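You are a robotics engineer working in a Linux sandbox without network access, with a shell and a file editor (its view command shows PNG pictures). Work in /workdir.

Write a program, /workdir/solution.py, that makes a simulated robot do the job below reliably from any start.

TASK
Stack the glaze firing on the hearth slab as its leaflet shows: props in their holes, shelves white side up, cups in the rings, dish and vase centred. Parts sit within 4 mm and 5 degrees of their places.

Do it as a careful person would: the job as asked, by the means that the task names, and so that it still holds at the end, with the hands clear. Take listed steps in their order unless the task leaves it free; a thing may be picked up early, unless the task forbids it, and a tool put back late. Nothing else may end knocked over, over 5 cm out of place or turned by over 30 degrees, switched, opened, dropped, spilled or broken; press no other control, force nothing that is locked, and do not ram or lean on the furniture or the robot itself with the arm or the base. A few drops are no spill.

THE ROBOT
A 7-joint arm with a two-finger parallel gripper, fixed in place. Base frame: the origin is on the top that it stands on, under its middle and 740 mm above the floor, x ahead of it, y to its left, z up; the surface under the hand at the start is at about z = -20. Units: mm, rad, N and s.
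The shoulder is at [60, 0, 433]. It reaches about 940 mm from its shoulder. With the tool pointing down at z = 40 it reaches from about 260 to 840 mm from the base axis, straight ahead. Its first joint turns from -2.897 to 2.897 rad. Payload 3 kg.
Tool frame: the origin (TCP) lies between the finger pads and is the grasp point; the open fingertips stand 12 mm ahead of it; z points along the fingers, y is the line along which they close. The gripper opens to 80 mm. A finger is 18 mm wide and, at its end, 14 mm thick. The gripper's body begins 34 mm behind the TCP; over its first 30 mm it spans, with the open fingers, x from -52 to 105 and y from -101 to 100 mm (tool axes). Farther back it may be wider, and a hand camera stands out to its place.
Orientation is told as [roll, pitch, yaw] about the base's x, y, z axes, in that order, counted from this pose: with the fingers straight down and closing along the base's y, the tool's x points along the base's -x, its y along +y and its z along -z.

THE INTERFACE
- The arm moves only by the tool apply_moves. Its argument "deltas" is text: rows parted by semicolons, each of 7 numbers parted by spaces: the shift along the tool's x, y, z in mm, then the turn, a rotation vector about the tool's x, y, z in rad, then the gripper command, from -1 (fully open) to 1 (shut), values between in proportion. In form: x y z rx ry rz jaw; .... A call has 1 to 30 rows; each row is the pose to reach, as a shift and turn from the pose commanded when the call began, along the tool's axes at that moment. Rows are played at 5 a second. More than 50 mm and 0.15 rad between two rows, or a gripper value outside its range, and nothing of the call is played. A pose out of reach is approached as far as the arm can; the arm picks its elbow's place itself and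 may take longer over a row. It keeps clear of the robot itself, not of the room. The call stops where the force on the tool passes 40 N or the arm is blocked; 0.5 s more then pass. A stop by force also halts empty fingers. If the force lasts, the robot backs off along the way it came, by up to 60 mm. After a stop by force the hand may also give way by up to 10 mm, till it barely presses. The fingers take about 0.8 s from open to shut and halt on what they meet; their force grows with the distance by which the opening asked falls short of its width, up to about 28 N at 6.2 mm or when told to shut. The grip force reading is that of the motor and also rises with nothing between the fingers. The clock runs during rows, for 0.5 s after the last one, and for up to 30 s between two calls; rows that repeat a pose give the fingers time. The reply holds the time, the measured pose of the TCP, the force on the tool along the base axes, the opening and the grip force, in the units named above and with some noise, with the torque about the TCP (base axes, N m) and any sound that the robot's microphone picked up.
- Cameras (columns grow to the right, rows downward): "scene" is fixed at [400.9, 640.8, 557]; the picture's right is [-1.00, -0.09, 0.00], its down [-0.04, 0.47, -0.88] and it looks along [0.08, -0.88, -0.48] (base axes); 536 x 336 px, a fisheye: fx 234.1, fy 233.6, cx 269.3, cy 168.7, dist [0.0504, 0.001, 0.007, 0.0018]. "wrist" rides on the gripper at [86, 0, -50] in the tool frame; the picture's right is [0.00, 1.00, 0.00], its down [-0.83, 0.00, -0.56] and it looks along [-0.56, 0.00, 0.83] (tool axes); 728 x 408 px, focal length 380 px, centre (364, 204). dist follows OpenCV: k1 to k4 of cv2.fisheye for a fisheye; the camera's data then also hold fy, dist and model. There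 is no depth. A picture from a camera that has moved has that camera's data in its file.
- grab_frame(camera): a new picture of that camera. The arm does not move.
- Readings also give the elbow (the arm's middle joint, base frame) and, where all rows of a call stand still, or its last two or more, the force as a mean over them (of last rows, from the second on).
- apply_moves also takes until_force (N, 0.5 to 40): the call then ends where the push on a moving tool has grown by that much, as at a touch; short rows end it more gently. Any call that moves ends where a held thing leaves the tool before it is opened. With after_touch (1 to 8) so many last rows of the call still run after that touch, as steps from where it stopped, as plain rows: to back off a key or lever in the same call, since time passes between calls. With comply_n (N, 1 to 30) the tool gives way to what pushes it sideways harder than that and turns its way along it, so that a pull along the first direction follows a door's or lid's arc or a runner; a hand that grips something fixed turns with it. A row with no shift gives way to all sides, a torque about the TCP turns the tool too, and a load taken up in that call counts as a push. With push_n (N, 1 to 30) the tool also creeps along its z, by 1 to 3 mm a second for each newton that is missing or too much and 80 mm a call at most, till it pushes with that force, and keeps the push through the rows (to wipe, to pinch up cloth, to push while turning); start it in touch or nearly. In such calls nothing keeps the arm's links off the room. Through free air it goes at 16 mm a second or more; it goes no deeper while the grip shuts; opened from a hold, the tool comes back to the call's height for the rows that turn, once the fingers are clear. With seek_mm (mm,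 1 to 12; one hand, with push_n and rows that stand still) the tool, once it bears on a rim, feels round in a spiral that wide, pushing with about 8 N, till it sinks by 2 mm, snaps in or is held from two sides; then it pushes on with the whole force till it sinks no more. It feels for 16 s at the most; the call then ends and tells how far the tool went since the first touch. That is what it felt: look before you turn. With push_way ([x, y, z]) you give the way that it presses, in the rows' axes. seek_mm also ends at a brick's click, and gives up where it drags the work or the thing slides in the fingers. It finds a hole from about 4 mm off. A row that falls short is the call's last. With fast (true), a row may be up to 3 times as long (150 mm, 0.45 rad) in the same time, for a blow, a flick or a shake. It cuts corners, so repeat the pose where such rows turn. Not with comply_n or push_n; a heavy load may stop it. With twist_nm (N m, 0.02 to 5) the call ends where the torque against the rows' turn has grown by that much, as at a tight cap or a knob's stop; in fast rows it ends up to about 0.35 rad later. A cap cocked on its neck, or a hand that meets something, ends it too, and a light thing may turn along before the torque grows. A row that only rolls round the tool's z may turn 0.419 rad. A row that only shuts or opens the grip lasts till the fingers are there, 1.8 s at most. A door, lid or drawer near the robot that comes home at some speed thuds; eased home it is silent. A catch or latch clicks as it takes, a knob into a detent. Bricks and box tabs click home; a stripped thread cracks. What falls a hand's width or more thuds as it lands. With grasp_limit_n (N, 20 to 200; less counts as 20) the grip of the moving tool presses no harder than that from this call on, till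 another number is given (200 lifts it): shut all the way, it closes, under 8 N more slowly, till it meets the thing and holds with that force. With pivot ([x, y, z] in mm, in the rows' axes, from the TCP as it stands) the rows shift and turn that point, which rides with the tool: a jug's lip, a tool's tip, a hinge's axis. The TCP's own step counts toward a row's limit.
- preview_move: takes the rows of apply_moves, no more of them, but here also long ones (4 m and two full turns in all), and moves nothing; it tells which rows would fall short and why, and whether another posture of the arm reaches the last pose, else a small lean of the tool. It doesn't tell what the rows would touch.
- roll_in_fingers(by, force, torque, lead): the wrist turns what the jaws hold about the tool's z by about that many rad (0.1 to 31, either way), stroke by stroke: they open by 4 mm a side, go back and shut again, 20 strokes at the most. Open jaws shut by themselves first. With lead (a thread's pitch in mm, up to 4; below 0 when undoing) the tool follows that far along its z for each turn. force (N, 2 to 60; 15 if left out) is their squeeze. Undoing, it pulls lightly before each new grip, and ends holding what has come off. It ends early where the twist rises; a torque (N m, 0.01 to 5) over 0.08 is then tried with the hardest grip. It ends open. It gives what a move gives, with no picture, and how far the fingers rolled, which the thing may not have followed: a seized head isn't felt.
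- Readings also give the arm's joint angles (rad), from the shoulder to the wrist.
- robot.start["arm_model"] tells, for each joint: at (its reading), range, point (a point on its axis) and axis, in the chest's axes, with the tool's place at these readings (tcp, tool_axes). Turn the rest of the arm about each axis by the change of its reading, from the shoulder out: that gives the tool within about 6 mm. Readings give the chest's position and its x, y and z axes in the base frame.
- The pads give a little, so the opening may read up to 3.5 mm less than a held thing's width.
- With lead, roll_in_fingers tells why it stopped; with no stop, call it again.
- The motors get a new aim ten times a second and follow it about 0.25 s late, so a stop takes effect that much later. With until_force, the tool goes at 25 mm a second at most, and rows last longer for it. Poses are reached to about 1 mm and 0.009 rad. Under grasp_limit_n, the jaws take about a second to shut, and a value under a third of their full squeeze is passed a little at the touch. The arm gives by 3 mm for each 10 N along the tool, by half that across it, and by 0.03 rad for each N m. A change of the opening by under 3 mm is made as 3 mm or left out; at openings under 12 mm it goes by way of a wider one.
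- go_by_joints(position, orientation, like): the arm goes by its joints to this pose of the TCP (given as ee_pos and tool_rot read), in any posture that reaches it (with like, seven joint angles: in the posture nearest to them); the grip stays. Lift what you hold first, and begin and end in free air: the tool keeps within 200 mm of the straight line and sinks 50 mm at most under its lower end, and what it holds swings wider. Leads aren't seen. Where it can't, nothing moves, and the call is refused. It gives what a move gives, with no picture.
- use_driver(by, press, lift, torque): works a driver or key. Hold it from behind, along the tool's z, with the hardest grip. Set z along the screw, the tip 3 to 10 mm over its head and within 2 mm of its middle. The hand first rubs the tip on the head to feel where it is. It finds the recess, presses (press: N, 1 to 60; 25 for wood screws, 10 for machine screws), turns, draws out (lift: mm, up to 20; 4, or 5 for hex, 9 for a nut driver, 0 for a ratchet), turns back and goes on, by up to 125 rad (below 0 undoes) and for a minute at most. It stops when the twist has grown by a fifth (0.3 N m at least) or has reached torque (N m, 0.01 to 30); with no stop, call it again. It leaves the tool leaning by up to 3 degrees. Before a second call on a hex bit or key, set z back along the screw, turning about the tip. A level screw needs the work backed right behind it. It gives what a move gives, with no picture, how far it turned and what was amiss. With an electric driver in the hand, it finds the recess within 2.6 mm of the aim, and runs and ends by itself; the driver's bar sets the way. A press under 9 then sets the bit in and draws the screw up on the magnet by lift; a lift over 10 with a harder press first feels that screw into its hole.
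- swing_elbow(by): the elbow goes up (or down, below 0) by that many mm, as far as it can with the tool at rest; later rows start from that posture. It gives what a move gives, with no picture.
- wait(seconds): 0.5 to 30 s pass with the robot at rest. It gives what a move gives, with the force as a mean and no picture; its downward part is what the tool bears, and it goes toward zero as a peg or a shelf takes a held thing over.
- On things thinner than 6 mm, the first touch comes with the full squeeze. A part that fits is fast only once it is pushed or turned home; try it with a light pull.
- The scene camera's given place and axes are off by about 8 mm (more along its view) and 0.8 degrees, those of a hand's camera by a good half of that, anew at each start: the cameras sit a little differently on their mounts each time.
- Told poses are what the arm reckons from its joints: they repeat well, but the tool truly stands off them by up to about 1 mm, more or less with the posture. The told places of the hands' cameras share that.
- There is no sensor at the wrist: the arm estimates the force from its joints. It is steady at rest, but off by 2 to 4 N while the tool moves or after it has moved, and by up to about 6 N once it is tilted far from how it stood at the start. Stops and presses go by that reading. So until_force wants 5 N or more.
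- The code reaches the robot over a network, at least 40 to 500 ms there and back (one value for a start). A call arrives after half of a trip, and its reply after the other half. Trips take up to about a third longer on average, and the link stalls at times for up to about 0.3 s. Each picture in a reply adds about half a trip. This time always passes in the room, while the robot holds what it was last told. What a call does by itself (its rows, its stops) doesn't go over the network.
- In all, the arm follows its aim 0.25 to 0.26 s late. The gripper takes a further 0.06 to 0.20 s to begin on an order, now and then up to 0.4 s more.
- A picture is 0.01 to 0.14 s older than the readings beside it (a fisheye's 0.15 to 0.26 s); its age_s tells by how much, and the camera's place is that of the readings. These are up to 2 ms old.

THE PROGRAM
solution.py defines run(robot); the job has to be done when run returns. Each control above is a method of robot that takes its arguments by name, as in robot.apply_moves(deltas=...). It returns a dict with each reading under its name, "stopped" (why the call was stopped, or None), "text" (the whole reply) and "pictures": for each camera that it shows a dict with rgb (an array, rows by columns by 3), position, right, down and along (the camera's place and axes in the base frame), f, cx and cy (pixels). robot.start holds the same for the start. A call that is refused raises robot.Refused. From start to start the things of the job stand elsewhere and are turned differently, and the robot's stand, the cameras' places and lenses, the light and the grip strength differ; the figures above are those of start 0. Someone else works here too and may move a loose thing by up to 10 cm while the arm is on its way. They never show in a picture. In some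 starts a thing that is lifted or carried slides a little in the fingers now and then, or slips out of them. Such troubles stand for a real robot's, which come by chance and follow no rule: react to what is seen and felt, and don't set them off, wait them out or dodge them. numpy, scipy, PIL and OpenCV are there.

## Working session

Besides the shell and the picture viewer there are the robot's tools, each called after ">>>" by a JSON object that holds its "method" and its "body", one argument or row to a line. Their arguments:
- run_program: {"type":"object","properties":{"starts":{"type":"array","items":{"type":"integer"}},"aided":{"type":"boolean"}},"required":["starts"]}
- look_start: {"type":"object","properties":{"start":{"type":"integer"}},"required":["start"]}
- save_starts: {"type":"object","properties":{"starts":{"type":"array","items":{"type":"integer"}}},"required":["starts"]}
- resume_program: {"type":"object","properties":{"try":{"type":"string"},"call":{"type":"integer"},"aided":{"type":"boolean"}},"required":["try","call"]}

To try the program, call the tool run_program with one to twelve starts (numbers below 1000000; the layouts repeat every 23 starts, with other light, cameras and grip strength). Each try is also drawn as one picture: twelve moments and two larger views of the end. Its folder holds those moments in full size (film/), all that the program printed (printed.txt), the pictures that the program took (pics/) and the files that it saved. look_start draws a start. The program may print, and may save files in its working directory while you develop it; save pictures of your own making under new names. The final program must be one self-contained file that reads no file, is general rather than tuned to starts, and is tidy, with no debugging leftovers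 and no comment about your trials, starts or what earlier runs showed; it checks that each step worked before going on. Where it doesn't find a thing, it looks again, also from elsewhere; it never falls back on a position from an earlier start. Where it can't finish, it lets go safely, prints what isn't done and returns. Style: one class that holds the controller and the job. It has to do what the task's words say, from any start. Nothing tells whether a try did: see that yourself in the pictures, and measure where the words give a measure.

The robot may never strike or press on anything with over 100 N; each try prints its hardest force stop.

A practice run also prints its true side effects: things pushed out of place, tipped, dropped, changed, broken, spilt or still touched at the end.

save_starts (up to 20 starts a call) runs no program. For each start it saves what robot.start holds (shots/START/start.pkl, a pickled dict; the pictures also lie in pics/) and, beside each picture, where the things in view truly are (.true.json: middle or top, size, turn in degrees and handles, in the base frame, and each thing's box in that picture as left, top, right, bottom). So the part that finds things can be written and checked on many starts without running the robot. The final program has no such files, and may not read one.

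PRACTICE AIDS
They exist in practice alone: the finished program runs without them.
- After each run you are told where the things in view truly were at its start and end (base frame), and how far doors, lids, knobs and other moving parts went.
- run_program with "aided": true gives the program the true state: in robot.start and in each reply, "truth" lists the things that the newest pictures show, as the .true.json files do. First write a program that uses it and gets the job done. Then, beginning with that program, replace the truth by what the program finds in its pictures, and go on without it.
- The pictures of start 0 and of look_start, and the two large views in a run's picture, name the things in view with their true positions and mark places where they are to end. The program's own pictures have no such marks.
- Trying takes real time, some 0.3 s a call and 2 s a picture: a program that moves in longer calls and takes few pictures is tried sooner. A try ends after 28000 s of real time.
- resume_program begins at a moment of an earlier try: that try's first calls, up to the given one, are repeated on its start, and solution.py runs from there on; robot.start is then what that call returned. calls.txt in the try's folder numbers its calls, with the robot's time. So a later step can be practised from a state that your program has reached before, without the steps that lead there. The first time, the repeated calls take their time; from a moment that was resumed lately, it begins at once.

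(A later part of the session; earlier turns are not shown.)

```bash
cd /workdir; cat src/p4_ctrl.py src/p5_run.py
```

```text
# ---------------------------------------------------------------- the controller and the job

# The leaflet's steps: the kind of part, its tier, the places on that tier and their height over the slab.
CENTRE = np.zeros((1, 3))
LEAFLET = [("tall", 0, HOLES, 35.0), ("cup", 0, RINGS, 20.5), ("shelf", 0, CENTRE, 75.0),
           ("short", 1, HOLES, 102.5), ("dish", 1, CENTRE, 95.0), ("shelf", 1, CENTRE, 130.0),
           ("vase", 2, CENTRE, 176.0)]

# Views in the board's frame: a target, the way to look, the distance and the axis that lies across the picture.
SLAB_VIEWS = [((0, 0, 17), (-0.6, -0.2, -1), 260, 1), ((0, 0, 17), (0, -0.6, -1), 220, 0),
              ((0, 0, 17), (0.6, 0, -1), 240, 1), ((0, 0, 17), (0, 0.5, -1), 200, 0)]
BENCH_VIEWS = ([((x, 45, 0), (0, 0.3, -1), 360, 0) for x in (-340, -120, 100, 370)]
               + [((340, -80, 0), (-0.3, 0, -1), 330, 1), ((230, 30, 0), (0.7, 0, -1), 320, 1)]
               + [((x, -115, 0), (0, 0.1, -1), 360, 0) for x in (340, 130, -100, -330)]
               + [((x, -35, 0), (0, -0.35, -1), 360, 0) for x in (-330, -100, 130, 340)])
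NOOK_VIEWS = ([((400, y, 0), (-0.35, 0, -1), 330, 1) for y in (-100, 100)]
              + [((x, 110, 0), (0.45, 0, -1), 330, 1) for x in (260, 60, -140, -340)]
              + [((x, -40, 0), (-0.5, 0, -1), 380, 1) for x in (-400, -200, 0, 200)])
SAFE_Z, PARTS_TOP, SEATED, MOVES, SETBACKS = 350.0, 85.0, 2.4, 40, 14


def name_of(thing):
    return thing.kind + " prop" * (thing.kind in PROPS)


class Setback(Exception):
    """A step did not work; the job goes on after a fresh look at the spot named."""

    def __init__(self, why, spot=None):
        super().__init__(why)
        self.spot = spot


class Stuck(Exception):
    """The job cannot go on."""


class KilnStacker:
    def __init__(self, robot):
        self.robot = robot
        self.opening, self.load, self.held_width, self.hung = 80.0, None, 0.0, UP
        self.board = self.slab = self.reference = None
        self.mount = np.zeros(7)
        self.parts = []
        self.steps = [Record(kind=kind, tier=tier, spot=spot, height=height, part=None)
                      for kind, tier, spots, height in LEAFLET for spot in spots]
        self.note(robot.start)
        self.camera_drift = told_tool(robot.start["pictures"]["wrist"]).pos - self.tool.pos

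    # ------------------------------------------------------------ what is known

    def note(self, reply):
        self.q = np.array(reply["joint angles"], float)
        self.tool = body("tool", reply["ee_pos"], Rotation.from_euler("xyz", reply["tool_rot"]).as_matrix() @ TOOL_DOWN)
        self.width, self.stopped = reply["gripper_width"], reply.get("stopped")

    def placed(self):
        return [step.part for step in self.steps if step.part]

    def fixed(self):
        return furniture(self.board, self.slab) + self.placed()

    def obstacles(self, but=None):
        return [thing for thing in self.fixed() + self.parts if thing is not but]

    def cover(self):
        return hand_balls(self.width, self.load)

    def ceiling(self):
        """The space in which loose parts may stand."""
        return block(self.board, [-480, -260, -60], [500, 180, PARTS_TOP])

    def support(self, tier):
        return ([self.slab] + [step.part for step in self.steps if step.kind == "shelf"])[tier]

    def goal_of(self, step):
        support = self.support(step.tier)
        R = rot(2, np.arctan2(support.R[1, 0], support.R[0, 0]))
        return body(step.kind, [*(support.pos + R @ step.spot)[:2], SLAB_Z + step.height], R)

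    def open_steps(self):
        """The places of the first of the leaflet's steps that is not done."""
        undone = [step for step in self.steps if not step.part]
        return [step for step in undone if (step.kind, step.tier) == (undone[0].kind, undone[0].tier)]

    def top_steps(self):
        """The steps that are done and not covered by a shelf."""
        done = [step for step in self.steps if step.part]
        covered = [step.tier for step in done if step.kind == "shelf"]
        return [step for step in done if step.tier not in covered or (step.kind, step.tier) == ("shelf", covered[-1])]

    def missing(self):
        known = [part.kind for part in self.placed() + self.parts]
        return {kind: count - known.count(kind) for kind, count in COUNTS.items() if count > known.count(kind)}

    # ------------------------------------------------------------ moving

    def moved(self, reply):
        """Takes in a motion's reply, and tells of a load that has left the fingers."""
        self.note(reply)
        if self.load and self.width < self.held_width - 6:
            name, self.load = name_of(self.load), None
            raise Setback(f"the {name} slipped out of the fingers", self.tool.pos * [1, 1, 0])

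    def play(self, rows, **options):
        """Plays rows of a pose and an opening."""
        text = []
        for pose, opening in rows:
            step = relative(self.tool, pose)
            text.append(" ".join(f"{value:.4f}" for value in (*step.pos, *turn_of(step.R), 1 - opening / 40)))
        self.opening = rows[-1][1]
        self.moved(self.robot.apply_moves(deltas=";".join(text), **options))

    def glide(self, *poses, step=20.0, **options):
        """Moves the tool through poses along straight lines; False if it was stopped."""
        rows, last = [], self.tool
        for pose in poses:
            twist = turn_of(last.R.T @ pose.R)
            count = int(max(norm(pose.pos - last.pos) / step, norm(twist) / 0.08)) + 1
            rows += [(body("tool", last.pos + share * (pose.pos - last.pos), last.R @ turn(share * twist)),
                      self.opening) for share in np.linspace(0, 1, count + 1)[1:]]
            last = pose
        for first in range(0, len(rows), 30):
            self.play(rows[first:first + 30], **options)
            if self.stopped:
                return False
        return True

    def set_fingers(self, *openings):
        self.play([(self.tool, float(np.clip(opening, 0, 80))) for opening in openings])

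    def swing(self, goal, depth=0):
        """One straight motion of the joints, in halves where the arm would not go it at once."""
        tools = tool_at(np.linspace(self.q, goal, 9))
        straight = np.linspace(tools.pos[0], tools.pos[-1], 9)
        if norm(tools.pos - straight).max() < 120 and tools.pos[:, 2].min() > straight[:, 2].min() - 35:
            try:
                orientation = Rotation.from_matrix(tools.R[-1] @ TOOL_DOWN).as_euler("xyz")
                self.moved(self.robot.go_by_joints(position=tools.pos[-1].tolist(), orientation=orientation.tolist(),
                                                   like=goal.tolist()))
                return not self.stopped and np.abs(self.q - goal).max() < 0.35
            except self.robot.Refused:
                if depth > 2:
                    return self.glide(*[body("tool", p, R) for p, R in zip(tools.pos[1:], tools.R[1:])])
        return self.swing((self.q + goal) / 2, depth + 1) and self.swing(goal, depth + 1)

    def travel(self, goal):
        """Goes to a posture by a way that keeps clear of everything known; False if it doesn't get there."""
        if np.abs(goal - self.q).max() < 0.02:
            return True
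        way = route(self.q, goal, self.cover(), self.obstacles(), self.ceiling())
        return way is not None and all(self.swing(q) for q in way)

    def rise(self):
        """Lifts the hand over the parts, if that is free."""
        up = shifted(self.tool, np.linspace(0, 1, 6)[:, None] * np.clip(220 - self.tool.pos[2], 0, 120) * UP)
        room = gap(up.pos, up.R, self.cover(), self.obstacles())
        if room.min() >= min(room[0] - 1, 8) and norm(up.pos[-1] - up.pos[0]) > 5:
            self.glide(body("tool", up.pos[-1], up.R), until_force=15)

    # ------------------------------------------------------------ looking

    def picture(self, told=None):
        if told is None:
            self.moved(self.robot.wait(seconds=0.5))
            told = self.robot.grab_frame(camera="wrist")["pictures"]["wrist"]
        return develop(Record(rgb=told["rgb"], tool=shifted(told_tool(told), -self.camera_drift), width=self.width,
                              f=told["f"], centre=np.array([told["cx"], told["cy"]]) - 0.5))

    def look_from(self, spots):
        """Pictures of places, each given in the board's frame by a target, a direction and a distance."""
        if self.opening < 75:
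            self.set_fingers(80)
        views = []
        for target, direction, reach, wide in spots:
            options = viewpoints(to_world(self.board, target), self.board.R @ direction, reach,
                                 None if wide is None else self.board.R[:, wide], self.q, self.cover(),
                                 self.obstacles() + [self.ceiling()])
            if any(self.travel(q) for q in options[:3]):
                views.append(self.picture())
        return views

    def look_round(self, spot, reach=290):
        """Pictures of a spot from three sides."""
        directions = 0.5 * heading(np.arctan2(spot[1], spot[0]) + np.radians([-85, 0, 85])) - UP
        return self.look_from([(to_local(self.board, spot), d @ self.board.R, reach, None) for d in directions])

    def find_slab(self):
        """Looks round from a safe height till the slab shows."""
        found = spot_slab(self.picture(self.robot.start["pictures"]["wrist"]), self.mount)
        self.glide(shifted(self.tool, max(SAFE_Z - self.tool.pos[2], 0) * UP), step=40)
        first = last = np.arctan2(self.tool.pos[1], self.tool.pos[0])
        yaw = 0.0
        for radius, aside in itertools.product((400, 520), np.radians([0, 35, -35, 70, -70, 110, -110])):
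            if found:
                break
            bearing = np.clip(first + aside, -1.6, 2.4)
            shares = np.linspace(0, 1, int(abs(bearing - last) / 0.3) + 2)[1:]
            self.glide(*[body("tool", radius * heading(last + share * (bearing - last)) + SAFE_Z * UP,
                              rot(2, yaw + share * (bearing - yaw)) @ TOOL_DOWN) for share in shares], step=45)
            last = yaw = bearing
            found = spot_slab(self.picture(), self.mount)
        if not found:
            raise Stuck("the hearth slab is nowhere in sight")
        self.slab, self.board = found, body("board", found.pos * [1, 1, 0], found.R)

    def calibrate(self):
        """Measures the camera's mount on the slab; gives the pictures taken, which show the whole bench."""
        for _ in range(3):
            self.parts = racked_shelves(self.board)
            close = self.look_from(SLAB_VIEWS)
            slab = next(filter(None, (spot_slab(view, self.mount) for view in close[::-1])), self.slab)
            rough = fit(slab, close, self.mount, [], (10, 10, 0.05, 0.001, 0.001, 0.003), (12, 8, 5, 3),
                        mount_slack=(8, 8, 10, 0.003, 0.003, 0.003, 0.3))
            self.slab, self.board = rough.thing, body("board", rough.thing.pos * [1, 1, 0], rough.thing.R)
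            views = self.look_from(BENCH_VIEWS)
            fine = fit(rough.thing, close + views, rough.mount, self.parts, (10, 10, 0.05, 0.001, 0.001, 0.03),
                       (6, 4, 2.5, 1.5, 1), mount_slack=(8, 8, 10, 0.012, 0.012, 0.012, 2))
            if fine.share > 0.7:
                self.slab, self.mount, self.parts = fine.thing, fine.mount, []
                self.board = body("board", self.slab.pos * [1, 1, 0], self.slab.R)
                self.reference = slab_shade(close, self.mount, self.slab)
                return views
        raise Stuck("the camera could not be calibrated on the slab")

    def match(self, thing, views, slack):
        """A known thing's fit to pictures, within a slack about its known pose."""
        others = [other for other in self.obstacles(thing)
                  if thing is not self.slab or other.kind != "block" or other.name != "slab"]
        others += [carried(views[0].tool, self.load)] if self.load else []
        return fit(thing, views, self.mount, others, slack, (4, 2.5, 1.5))

    def stands(self, thing, views):
        """Whether pictures show a known thing in its known place; None if they show too little of it."""
        views = close_to(thing, views)
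        rise = 2 if thing.kind == "shelf" and len(views) > 1 else 0.2
        result = self.match(thing, views, (2, 2, rise, 0.015, 0.015, 0.02))
        return None if result.count < 40 else bool(result.share > 0.55 and in_place(result.thing, thing))

    def aligned(self, view):
        """A picture with its place corrected by the slab, where that shows."""
        result = self.match(self.slab, [view], (2, 2, 0.1, 0.0005, 0.0005, 0.002))
        if result.count < 18 or result.share < 0.8 or not close_to(self.slab, [view]):
            return view
        return Record(**{**vars(view), "tool": shifted(view.tool, self.slab.pos - result.thing.pos)})

    def check_slab(self, views):
        """Follows the slab, if it has been shifted."""
        if self.stands(self.slab, views) is not False:
            return
        guesses = [self.slab, *filter(None, (spot_slab(view, self.mount) for view in views))]
        others = self.placed() + self.parts
        result = max((fit(guess, views, self.mount, others, (8, 8, 0.05, 0.001, 0.001, 0.06), (12, 8, 4, 2.5, 1.5))
                      for guess in guesses), key=lambda entry: entry.met.sum())
        if result.count > 60 and result.share > 0.65:
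            self.slab = result.thing

    def remeasure(self, part, views):
        """A part as pictures show it now: as it was if they agree or show too little of it, None if it has gone."""
        if part.sure and self.stands(part, views) is not False:
            return part
        others, views = self.obstacles(part), close_to(part, views)
        if part.kind == "shelf":
            result = refind_shelf(part, views, self.mount, others)
        else:
            result = best_fit([part], views, self.mount, others, part.kind)
        if result.count < 40:
            return doubted(part)
        if result.share < 0.55:
            return None
        return measured(result, others) if len(result.edges) > 1 else doubted(part)

    def take_stock(self, views):
        """Brings what is known of the slab, the stack and the loose parts up to date with new pictures."""
        self.check_slab(views)
        views = [self.aligned(view) for view in views]
        for step in self.top_steps():
            if step.part and self.stands(step.part, views) is False:
                for other in self.steps:
                    if other.part and (other is step or (step.kind == "shelf" and other.tier > step.tier)):
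                        self.parts.append(doubted(other.part))
                        other.part = None
        for part in list(self.parts):
            now = self.remeasure(part, views)
            self.parts = [other for other in self.parts if other is not part] + ([now] if now else [])
        if "shelf" in self.missing():
            self.parts += find_shelves(views, self.mount, self.obstacles(), self.reference, self.board,
                                       self.missing()["shelf"])
        if set(self.missing()) - {"shelf"}:
            self.parts += find_parts(views, self.mount, self.obstacles(), self.reference,
                                     search_places(self.board, self.obstacles()), self.missing())
        for step in self.steps:
            if not step.part and self.support(step.tier):
                step.part = next((part for part in self.parts if part.sure and in_place(part, self.goal_of(step))),
                                 None)
                self.parts = [part for part in self.parts if part is not step.part]

    def search(self, views):
        """Takes stock, and looks again from elsewhere for parts that are missing or were poorly seen."""
        self.take_stock(views)
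        for spots in (NOOK_VIEWS, BENCH_VIEWS) if len(views) > 6 else (BENCH_VIEWS, NOOK_VIEWS):
            if self.missing():
                self.take_stock(self.look_from(spots))
        for spot in [part.pos for part in self.parts if not part.sure]:
            if any(not part.sure and norm(part.pos - spot) < 20 for part in self.parts):
                self.take_stock(self.look_round(spot))

    # ------------------------------------------------------------ handling

    def sighted_shift(self, part):
        """How far a part that is about to be taken lies from where it is expected; None if it isn't there."""
        result = self.match(part, [self.picture()], (1, 1, 0.1, 0.005, 0.005, 0.005))
        shift = result.thing.pos - part.pos
        if result.count < 15:
            return np.zeros(3)
        return shift if result.share > 0.45 and norm(shift) < 4 else None

    def take(self, move):
        """Grasps a part and lifts it off its place."""
        stand, part, name = move.take, move.part, name_of(move.part)
        self.set_fingers(stand.opening)
        if not self.travel(stand.q_back):
            raise Setback(f"the arm did not get to the {name}", part.pos)
        shift = self.sighted_shift(part)
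        if shift is None:
            raise Setback(f"the {name} is not where it was", part.pos)
        tool = shifted(stand.tool, shift * (part.kind != "shelf"))
        if not self.glide(backed(tool, STAND_OFF - 10), tool, step=6, until_force=14):
            trouble = f"the hand met something on its way to the {name}"
        elif self.sighted_shift(part) is None:
            trouble = f"the {name} is not between the fingers"
        else:
            self.set_fingers(*np.arange(stand.opening - 4, move.grip.width, -4) if stand.opening > 30 + move.grip.width else [], 0)
            trouble = None if -5 < self.width - move.grip.width < 3 else f"the fingers did not close well on the {name}"
        if trouble:
            self.set_fingers(stand.opening)
            self.glide(backed(tool, STAND_OFF))
            raise Setback(trouble, part.pos)
        self.parts = [other for other in self.parts if other is not part]
        self.load, self.held_width = relative(self.tool, shifted(stand.part, tool.pos - stand.tool.pos)), self.width
        self.hung = -self.tool.R[2]
        self.glide(shifted(tool, 0.2 * stand.lift), step=4)
        self.glide(shifted(tool, stand.lift), step=14)

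    def check_load(self, view):
        """Measures how the load sits in the fingers, where it may have slid."""
        seen = carried(view.tool, self.load), view, self.mount, self.obstacles()
        self.load = relative(view.tool, fit_held_shelf(*seen, self.hung) if self.load.kind == "shelf" else fit_held(*seen))

    def stack_shift(self, view, spot):
        """How far a spot on top of the stack seems to lie off its known place; None if the stack isn't there."""
        things = [step.part for step in self.top_steps() if step.kind in ("shelf", *PROPS)]
        things += [] if any(thing.kind == "shelf" for thing in things) else [self.slab]
        fits = [(thing, self.match(thing, [view], (1, 1, 0.2, 0.001, 0.001, 0.008))) for thing in things]
        fits = [(thing, result) for thing, result in fits if result.count >= 15]
        if sum(result.count for _, result in fits) > 80 and max(result.share for _, result in fits) < 0.35:
            return None
        total, weights = np.zeros(3), 10.0
        for thing, result in fits:
            shift = to_world(result.thing, to_local(thing, spot)) - spot
            weight = result.met.sum() * (result.share > 0.6) * (norm(shift) < 3.5)
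            total, weights = total + weight * shift, weights + weight
        return total * [1, 1, 0] / weights

    def touch_down(self, tool, way):
        """Lowers the load from just above till it touches; gives how far short of the tool's pose that was."""
        self.glide(shifted(tool, 7 * way), shifted(tool, -1.5 * way), step=1.5, until_force=8)
        return (self.tool.pos - tool.pos) @ way

    def feel_for_hole(self, tool, early):
        """Sets a prop down at spots along the way it may have slid, till its peg sinks; False if it never does."""
        along, best = unit(np.cross(tool.R[:, 1], UP)), tool
        for offset in (4.5, -4.5, 9, -9):
            self.glide(shifted(self.tool, 5 * UP), step=5)
            spot = shifted(tool, offset * along + max(early - 6, 0) * UP)
            self.glide(shifted(spot, 10 * UP), step=5, until_force=10)
            height = self.touch_down(spot, UP) + max(early - 6, 0)
            if height < max(SEATED, early - 2.8):
                return True
            if height > early + 2.8 and offset == 4.5:
                self.glide(shifted(self.tool, 5 * UP), shifted(best, (height + 5) * UP), step=5)
                return self.touch_down(shifted(best, early * UP), UP) < 1.5
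        return False

    def lower(self, stand, onto_stack):
        """Brings the load down on its place, by sight and then by touch; tells what kept it from there, or None."""
        if not self.travel(stand.q_up):
            return "way"
        way, kind = unit(stand.lift), self.load.kind
        for high in (True, False):
            view = self.picture()
            self.check_load(view)
            shift = self.stack_shift(view, stand.part.pos) if onto_stack else np.zeros(3)
            tool = carried(shifted(stand.part, 0 if shift is None else shift), inverse(self.load, "tool"))
            if shift is None:
                trouble = "stack"
            elif norm(tool.pos - stand.tool.pos) > 7 or norm(turn_of(tool.R @ stand.tool.R.T)) > 0.1:
                trouble = "grip"
            elif high:
                free = self.glide(shifted(tool, 0.8 * stand.lift), shifted(tool, 10 * way), step=6, until_force=12)
                trouble = None if free else "touch"
            else:
                early = self.touch_down(tool, way)
                seated = (early < SEATED or self.feel_for_hole(tool, early)) if onto_stack and kind in PROPS else early < 7
                trouble = None if seated else "touch"
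            if trouble:
                self.glide(shifted(self.tool, max((stand.tool.pos + stand.lift - self.tool.pos) @ way, 0) * way), step=10)
                return trouble
        return None

    def release(self, opening):
        """Opens the fingers, slowly where the load sinks with them, and backs away."""
        steps = np.arange(self.width + 3.5, opening - 2, 3.5) if self.load.kind == "shelf" else []
        self.load = None
        self.set_fingers(*steps, opening)
        tool = self.tool
        self.glide(backed(tool, 20), step=8)
        self.glide(backed(tool, STAND_OFF))

    def stand_for(self, place):
        """How to set the load down at a place, as it now sits in the fingers."""
        grip = Record(tool=inverse(self.load, "tool"), width=self.held_width)
        return plan_put(place, grip, self.q, self.obstacles())

    def put(self, move, onto_stack):
        """Sets the load at its goal; where that fails, somewhere from where it can be taken anew."""
        stand, goal = move.put, move.goal
        for _ in range(4):
            trouble = self.lower(stand, onto_stack)
            if not trouble:
                return self.release(stand.opening)
            stand = trouble != "stack" and self.stand_for(goal)
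            if not stand:
                break
        if goal.kind == "shelf":
            askew = [body("shelf", goal.pos + PEG * UP, rot(2, angle * DEG) @ goal.R) for angle in (7, -7, 14, -14)]
            places = askew * (trouble != "stack") + [move.part]
        else:
            places = [move.part, *itertools.chain(*resting_places(goal.kind, self.board, self.obstacles()))]
        for place in places:
            stand = self.stand_for(place)
            if stand and not self.lower(stand, False):
                self.release(stand.opening)
                self.parts.append(doubted(place))
                raise Setback(f"the {name_of(goal)} would not go to its place", goal.pos)
        raise Stuck(f"there is no way to set the {name_of(goal)} down")

    def confirm(self, step):
        """Whether one picture shows a part in its place, and its neighbours still in theirs."""
        views = [self.aligned(self.picture())]
        return self.stands(step.part, views) and all(self.stands(other.part, views) is not False
                                                     for other in self.top_steps() if other is not step)

    def let_go(self):
        """Lowers what the hand still holds till it touches, and leaves it there."""
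        self.glide(shifted(self.tool, -300 * UP), step=5, until_force=8)
        self.release(self.width + 20)

    # ------------------------------------------------------------ the job

    def inspect_stack(self):
        top = max([SLAB_Z] + [part.pos[2] for part in self.placed()])
        self.search(self.look_round(np.r_[self.slab.pos[:2], top], 270))

    def advance(self):
        """Makes one move toward the next of the leaflet's steps."""
        steps = self.open_steps()
        goals = [self.goal_of(step) for step in steps]
        move = choose_move(goals, self.parts, self.fixed(), self.board, self.q)
        if not move:
            spot = next((part.pos for part in self.parts if part.kind == steps[0].kind), None)
            raise Setback(f"there is no way to bring a {name_of(steps[0])} to its place", spot)
        step = next((step for step, goal in zip(steps, goals) if goal is move.goal), None)
        self.take(move)
        self.put(move, step is not None)
        part = doubted(move.goal)
        if not step:
            self.parts.append(part)
            return self.search(self.look_round(part.pos))
        step.part = part
        following = self.open_steps()
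        if part.kind == "shelf" or not following or following[0].kind == "shelf" or not self.confirm(step):
            self.inspect_stack()

    def stack(self):
        self.find_slab()
        self.search(self.calibrate())
        setbacks, doubt = 0, None
        for _ in range(MOVES):
            try:
                if doubt:
                    self.rise()
                    self.search(self.look_from(BENCH_VIEWS) if doubt.spot is None else self.look_round(doubt.spot, 320))
                    doubt = None
                if not self.open_steps():
                    return
                self.advance()
            except Setback as setback:
                print(f"Looking again: {setback}.")
                setbacks, doubt = setbacks + 1, setback
                if setbacks > SETBACKS:
                    break
        raise Stuck("too many tries went wrong")

    def run(self):
        try:
            self.stack()
            print("The firing is stacked.")
        except (Stuck, self.robot.Refused) as reason:
            undone = [name_of(step) for step in self.steps if not step.part]
            print(f"Stopped: {reason}. Not in place: {', '.join(undone)}.")
            with contextlib.suppress(Setback, self.robot.Refused):
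                if self.load:
                    self.let_go()


def run(robot):
    KilnStacker(robot).run()
```

```bash
cd /workdir; cat src/p2_vision.py
```

```text
# ---------------------------------------------------------------- seeing

STEP, LINE, RIM = 0, 1, 2


def camera_of(view, mount):
    """A picture's camera, with the mount's error: a shift, a turn and a change of focal length."""
    return body("camera", to_world(view.tool, CAMERA_AT + mount[:3]), view.tool.R @ CAMERA_AXES @ turn(mount[3:6]),
                f=view.f + mount[6], centre=view.centre)


def project(camera, points):
    p = to_local(camera, points)
    return np.where(p[..., 2:] > 15, p[..., :2] / np.maximum(p[..., 2:], 15) * camera.f + camera.centre, -1e4)


def in_frame(camera, pixels, border=2):
    return (np.abs(pixels - camera.centre) < camera.centre - border).all(-1)


def sample(image, pixels):
    pixels = pixels.astype(np.float32)
    return cv2.remap(image, pixels[..., 0], pixels[..., 1], cv2.INTER_LINEAR, borderMode=cv2.BORDER_REPLICATE)


def fingers(view):
    """The fingers as they stood in a picture, as blocks."""
    half = view.width / 2
    return [block(view.tool, [-x, min(a, b), low], [x, max(a, b), high], "finger")
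            for x, thick, low, high in ((10, 16, -8, 13), (11, 22, -20, 3), (12, 28, -40, -10))
            for a, b in ((half - 1.5, half + thick), (1.5 - half, -half - thick))]


def prisms(thing):
    """A thing as convex pieces: pairs of parallel faces, given by normals, middles and half gaps."""
    if thing.kind == "block":
        return [(np.eye(3), np.zeros(3), thing.half)]
    if thing.kind == "shelf":
        return [(np.vstack([heading(np.arange(3) * 60 * DEG), UP]), np.zeros(4), np.r_[[SHELF_FLAT] * 3, SHELF_HALF])]
    half = HALF[thing.kind]
    pieces = {"tall": [(4 - half, half - 4, 13.5), (-half, half, 5)], "cup": [(-half, half, 22)],
              "short": [(4 - half, half - 4, 13.5), (-half, half, 5)], "dish": [(-half, half, 28.5)],
              "vase": [(-half, 12, 27), (12, half, 18)]}[thing.kind]
    normals = np.vstack([heading(np.arange(4) * 45 * DEG), UP])
    return [(normals, np.r_[np.zeros(4), (low + high) / 2], np.r_[[radius] * 4, (high - low) / 2])
            for low, high, radius in pieces]


def first_hit(origin, rays, things, grow=0.0):
    """How many lengths each ray goes before it meets one of the things, and which that is (-1: none)."""
    lengths, which = np.full(rays.shape[:-1], np.inf), np.full(rays.shape[:-1], -1)
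    for index, thing in enumerate(things):
        more = grow if thing.kind != "block" or thing.name == "finger" else 0
        for normals, middles, halves in prisms(thing):
            slope = np.moveaxis(rays @ (thing.R @ normals.T), -1, 0) + 1e-9
            shape = (-1,) + (1,) * (rays.ndim - 1)
            centre = (middles - normals @ to_local(thing, origin)).reshape(shape) / slope
            spread = (halves + more).reshape(shape) / np.abs(slope)
            enter, leave = (centre - spread).max(0), (centre + spread).min(0)
            hit = (enter < leave) & (enter > 0) & (enter < lengths)
            lengths[hit], which[hit] = enter[hit], index
    return lengths, which


def in_sight(view, camera, points, others, grow=1.5):
    rays = points - camera.pos
    lengths, _ = first_hit(camera.pos, rays, others + fingers(view), grow)
    return in_frame(camera, project(camera, points)) & (lengths > 1 - 1.5 / norm(rays))


def circle(centre, radius, count):
    """Points on a level circle and its directions there."""
    angles = np.arange(count) * 2 * np.pi / count
    return centre + radius * heading(angles), heading(angles + np.pi / 2)


def segment(a, b, count):
    return a + np.linspace(0.06, 0.94, count)[:, None] * (b - a), np.tile(unit(b - a), (count, 1))


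def slab_marks():
    return ([(*circle(centre, RING_RADIUS, 28), LINE) for centre in RINGS]
            + [(*circle(centre, HOLE_RADIUS, 14), STEP) for centre in HOLES]
            + [(*segment(a, b, 14), STEP) for a, b in zip(SLAB_CORNERS, np.roll(SLAB_CORNERS, 1, 0))])


def shelf_marks(eye):
    """A shelf's contour, coat and holes as seen from a point; from close by its edge, also its creases."""
    marks, top, close = [], SHELF_HALF * UP, norm(eye) < 170 and abs(eye[2]) < 12
    for angle in np.arange(6) * 60 * DEG:
        a, b = heading(angle + np.array([-30, 30]) * DEG) / 0.866
        faces_eye, next_faces_eye = heading(angle + np.array([0, 60]) * DEG) @ eye > SHELF_FLAT
        for face in (top, -top):
            if faces_eye if close else faces_eye != ((eye - face) @ face > 0):
                marks.append((*segment(SHELF_FLAT * a + face, SHELF_FLAT * b + face, 70 if close else 18), STEP))
        if eye[2] > SHELF_HALF and not close:
            marks.append((*segment(COAT_FLAT * a + top, COAT_FLAT * b + top, 12), STEP))
        if faces_eye != next_faces_eye or (close and faces_eye):
            marks.append((*segment(SHELF_FLAT * b - 0.7 * top, SHELF_FLAT * b + 0.7 * top, 20 if close else 4), STEP))
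    if abs(eye[2]) > 0.25 * norm(eye):
        marks += [(*circle(hole + np.sign(eye[2]) * top, SHELF_HOLE, 12), STEP) for hole in HOLES]
    return marks


@functools.lru_cache(None)
def section(kind):
    """A round part's cross-section, less a thin skin, at four cells a mm."""
    half = np.vstack([PROFILES[kind], [0, PROFILES[kind][-1, 1]]])
    corners = (np.vstack([half, half[::-1] * [-1, 1]]) + 50) * 4
    return cv2.erode(cv2.fillPoly(np.zeros((400, 400), np.uint8), [corners.round().astype(np.int32)], 1), np.ones((3, 3)))


def inside(kind, points):
    cells = np.clip((np.stack([points[..., 2], norm(points[..., :2])]) + 50) * 4 + 0.5, 0, 399).astype(int)
    return section(kind)[cells[0], cells[1]] > 0


def round_marks(kind, eye):
    """The contour of a round part as seen from a point, and its rims."""
    profile, bearing, away = PROFILES[kind], np.arctan2(eye[1], eye[0]), max(np.hypot(*eye[:2]), 1e-3)
    normals = unit(np.diff(profile, axis=0))[:, ::-1] * [1, -1]
    swing = normals[:, 0] * away
    bias = normals[:, 1] * (eye[2] - profile[:-1, 1]) - normals[:, 0] * profile[:-1, 0]
    marks = []
    for j in np.flatnonzero(np.abs(bias) < np.abs(swing)):
        count = int(norm(profile[j + 1] - profile[j]) / 3.2)
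        for angle in bearing + np.array([1, -1]) * np.arccos(-bias[j] / swing[j]):
            marks.append(segment(*(profile[j:j + 2, :1] * heading(angle) + profile[j:j + 2, 1:] * UP), count))
    for j in range(1, len(profile) - 1):
        points, directions = circle(profile[j, 1] * UP, profile[j, 0], int(profile[j, 0] * 2.2))
        front = np.cos(np.arctan2(points[:, 1], points[:, 0]) - bearing)[:, None] * swing[j - 1:j + 1] > -bias[j - 1:j + 1]
        keep = front.any(1) if j in RIMS[kind] else front[:, 0] != front[:, 1]
        marks.append((points[keep], directions[keep]))
    points, directions = (np.vstack(column) for column in zip(*marks))
    steps = unit(eye - points)[:, None] * np.arange(1.5, 80, 1.5)[:, None]
    shown = ~inside(kind, points[:, None] + steps).any(1)
    inner = inside(kind, points[:, None] - steps).any(1)
    return [(points[shown & ~inner], directions[shown & ~inner], STEP), (points[shown & inner], directions[shown & inner], RIM)]


def outline(thing, camera):
    """The edges that a camera should see of a thing: points and directions in its axes, and their types."""
    eye = to_local(thing, camera.pos)
    marks = {"slab": slab_marks, "shelf": lambda: shelf_marks(eye)}.get(thing.kind, lambda: round_marks(thing.kind, eye))()
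    points, directions, types = zip(*marks)
    return np.vstack(points), np.vstack(directions), np.repeat(types, [len(p) for p in points])


def find_edges(view, camera, thing, others, reach):
    """Looks across a thing's expected edges, so many mm to both sides, for the edges in a picture."""
    points, directions, types = outline(thing, camera)
    world = to_world(thing, points)
    seen = in_sight(view, camera, world, others)
    if seen.sum() < 6:
        return None
    points, world, types = points[seen], world[seen], types[seen]
    pixels = project(camera, world)
    along = unit(project(camera, world + 0.1 * directions[seen] @ thing.R.T) - pixels)
    across = along[:, ::-1] * [1, -1]
    scale = camera.f / np.median(to_local(camera, world)[:, 2])
    span = max(reach * scale, 2.0)
    offsets = np.arange(-np.ceil(span) - 2, np.ceil(span) + 2.1, 0.5)
    line = pixels[:, None] + offsets[:, None] * across[:, None]
    tone, light = (np.mean([sample(image, line + side * along[:, None]) for side in (-1.3, 0, 1.3)], 0)
                   for image in (view.tone, view.light))
    grey, lines = tone[..., 0], (types == LINE)[:, None]
    dip = 0.6 * np.minimum(grey[:, :-8], grey[:, 8:]) + 0.2 * (grey[:, :-8] + grey[:, 8:]) - grey[:, 4:-4]
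    response, true_response = (np.where(lines, dip, norm(p[:, 6:-2] - p[:, 2:-6])) for p in (tone, light))
    offsets, rows = offsets[4:-4], np.arange(len(points))
    peaks = (response[:, 1:-1] >= response[:, :-2]) & (response[:, 1:-1] > response[:, 2:])
    merit = peaks * np.sqrt(np.maximum(response[:, 1:-1], 0)) * np.exp(-0.7 * (offsets[1:-1] / span) ** 2)
    best = merit.argmax(1) + 1
    weight = np.clip(response[rows, best] / view.grain - 2.5, 0, 2.5) / 2.5 * (merit.max(1) > 0)
    about = np.clip(best[:, None] + np.arange(-2, 3), 1, len(offsets) - 2)
    best = about[rows, true_response[rows[:, None], about].argmax(1)]
    before, peak, after = (true_response[rows, best + k] for k in (-1, 0, 1))
    offset = offsets[best] + 0.25 * np.clip((after - before) / np.maximum(2 * peak - before - after, 1e-6), -1, 1)
    return Record(view=view, points=points, across=across, pixels=pixels + offset[:, None] * across, scale=scale,
                  weight=weight)


def fit(thing, views, mount, others, slack, reaches, frame=None, mount_slack=None):
    """Moves a thing, and the camera's mount if it is given slack, till its edges lie on those seen.

    `slack` tells how far it may shift along and turn about each axis of `frame` (the base's axes through its
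    middle, if none is given). The result holds the thing, the mount, how many edge points were in sight and
    the share of them that was met.
    """
    frame = frame or body("frame", thing.pos, np.eye(3))
    local = relative(frame, thing)
    slack = np.array(slack if mount_slack is None else [*slack, *mount_slack], float)

    def apply(x):
        x = x * slack
        moved = carried(frame, carried(body("change", x[:3], turn(x[3:6])), local))
        return moved, mount if mount_slack is None else mount + x[6:]

    def misses(x, found):
        moved, mounted = apply(x)
        return np.concatenate([((project(camera_of(e.view, mounted), to_world(moved, e.points)) - e.pixels)
                                * e.across).sum(1) for e in found])

    x, met, found = np.zeros(len(slack)), np.zeros(0), []
    for reach in reaches:
        moved, mounted = apply(x)
        found = [find_edges(view, camera_of(view, mounted), moved, others, reach) for view in views]
        found = [edges for edges in found if edges]
        if not found:
            break
        weight = np.concatenate([edges.weight for edges in found])
        scale = np.concatenate([np.full(len(edges.points), edges.scale) for edges in found])
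        miss = misses(x, found)
        J = np.array([misses(x + 1e-3 * e, found) - miss for e in np.eye(len(x))]).T / 1e-3
        change = np.zeros(len(x))
        for soft in (0.6, 0.4, 0.25, 0.2, 0.2):
            width = np.maximum(soft * reach * scale, 0.6)
            w = weight / (1 + ((miss + J @ change) / width) ** 2) ** 2 / (1 + width ** 2)
            change = -np.linalg.solve(J.T @ (J * w[:, None]) + np.eye(len(x)), J.T @ (w * miss) + x)
        x += change
        met = weight * (np.abs(miss + J @ change) < np.maximum(min(0.6, 0.5 * reach) * scale, 1.0))
    moved, mounted = apply(x)
    return Record(thing=moved, mount=mounted, count=len(met), share=met.mean() if len(met) else 0.0, edges=found,
                  met=met)


def develop(view):
    """Adds a picture's tones, in which edges are found, their grain, and its light, in which a blur leaves them true."""
    view.light = cv2.GaussianBlur((view.rgb.astype(np.float32) / 64) ** 2.2, (0, 0), 0.6)
    rgb = np.sqrt(cv2.GaussianBlur(view.rgb.astype(np.float32), (0, 0), 0.6) + 4)
    view.tone = rgb @ np.array([[1 / 3, 1 / 3, 1 / 3], [0.9, 0, -0.9], [-0.45, 0.9, -0.45]], np.float32).T
    view.grain = max(np.percentile(norm(view.tone[::3, 2:] - view.tone[::3, :-2]), 35), 0.03)
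    return view


def spot_slab(view, mount):
    """The slab's pose as its rings and holes show in one picture, or None."""
    camera, pitch = camera_of(view, mount), 2.0
    grey = view.tone[..., 0] ** 2
    dark = np.minimum(1 - grey / cv2.morphologyEx(grey, cv2.MORPH_CLOSE, np.ones((25, 25))), 0.25)
    ticks = np.arange(-300, 301) * pitch
    middle = camera.pos + 200 * camera.R[:, 2]
    plane = np.stack(np.broadcast_arrays(middle[0] + ticks, middle[1] + ticks[:, None], SLAB_Z), -1)
    plan = sample(cv2.GaussianBlur(dark, (0, 0), 1), project(camera, plane)) * in_sight(view, camera, plane, [], 5)
    plan = cv2.GaussianBlur(plan, (0, 0), 0.8) + 0.01 * np.random.default_rng(0).random(plan.shape, np.float32)
    patch = plane[262:339, 262:339] - plane[300, 300]
    best = (0.4, None, None)
    for yaw in np.arange(0, 120, 4) * DEG:
        p = (patch @ rot(2, yaw))[..., None, :]
        marks = (0.6 * np.exp(-((norm(p - RINGS) - RING_RADIUS) / 3.5) ** 2) + (norm(p - HOLES) < 7.5)).sum(-1)
        _, score, _, (column, row) = cv2.minMaxLoc(cv2.matchTemplate(plan, marks.astype(np.float32), cv2.TM_CCOEFF_NORMED))
        best = max(best, (score, plane[row + 38, column + 38], yaw), key=lambda entry: entry[0])
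    if best[1] is None:
        return None
    fits = [fit(body("slab", best[1], rot(2, best[2] + third * 120 * DEG)), [view], mount, [],
                (10, 10, 15, 0.02, 0.02, 0.1), (5, 3, 2, 1.5)) for third in range(3)]
    found = max(fits, key=lambda f: f.met.sum())
    if found.share < 0.5 or found.count < 90:
        return None
    yaw = np.arctan2(found.thing.R[1, 0], found.thing.R[0, 0])
    return body("slab", [*found.thing.pos[:2], SLAB_Z], rot(2, yaw))
```

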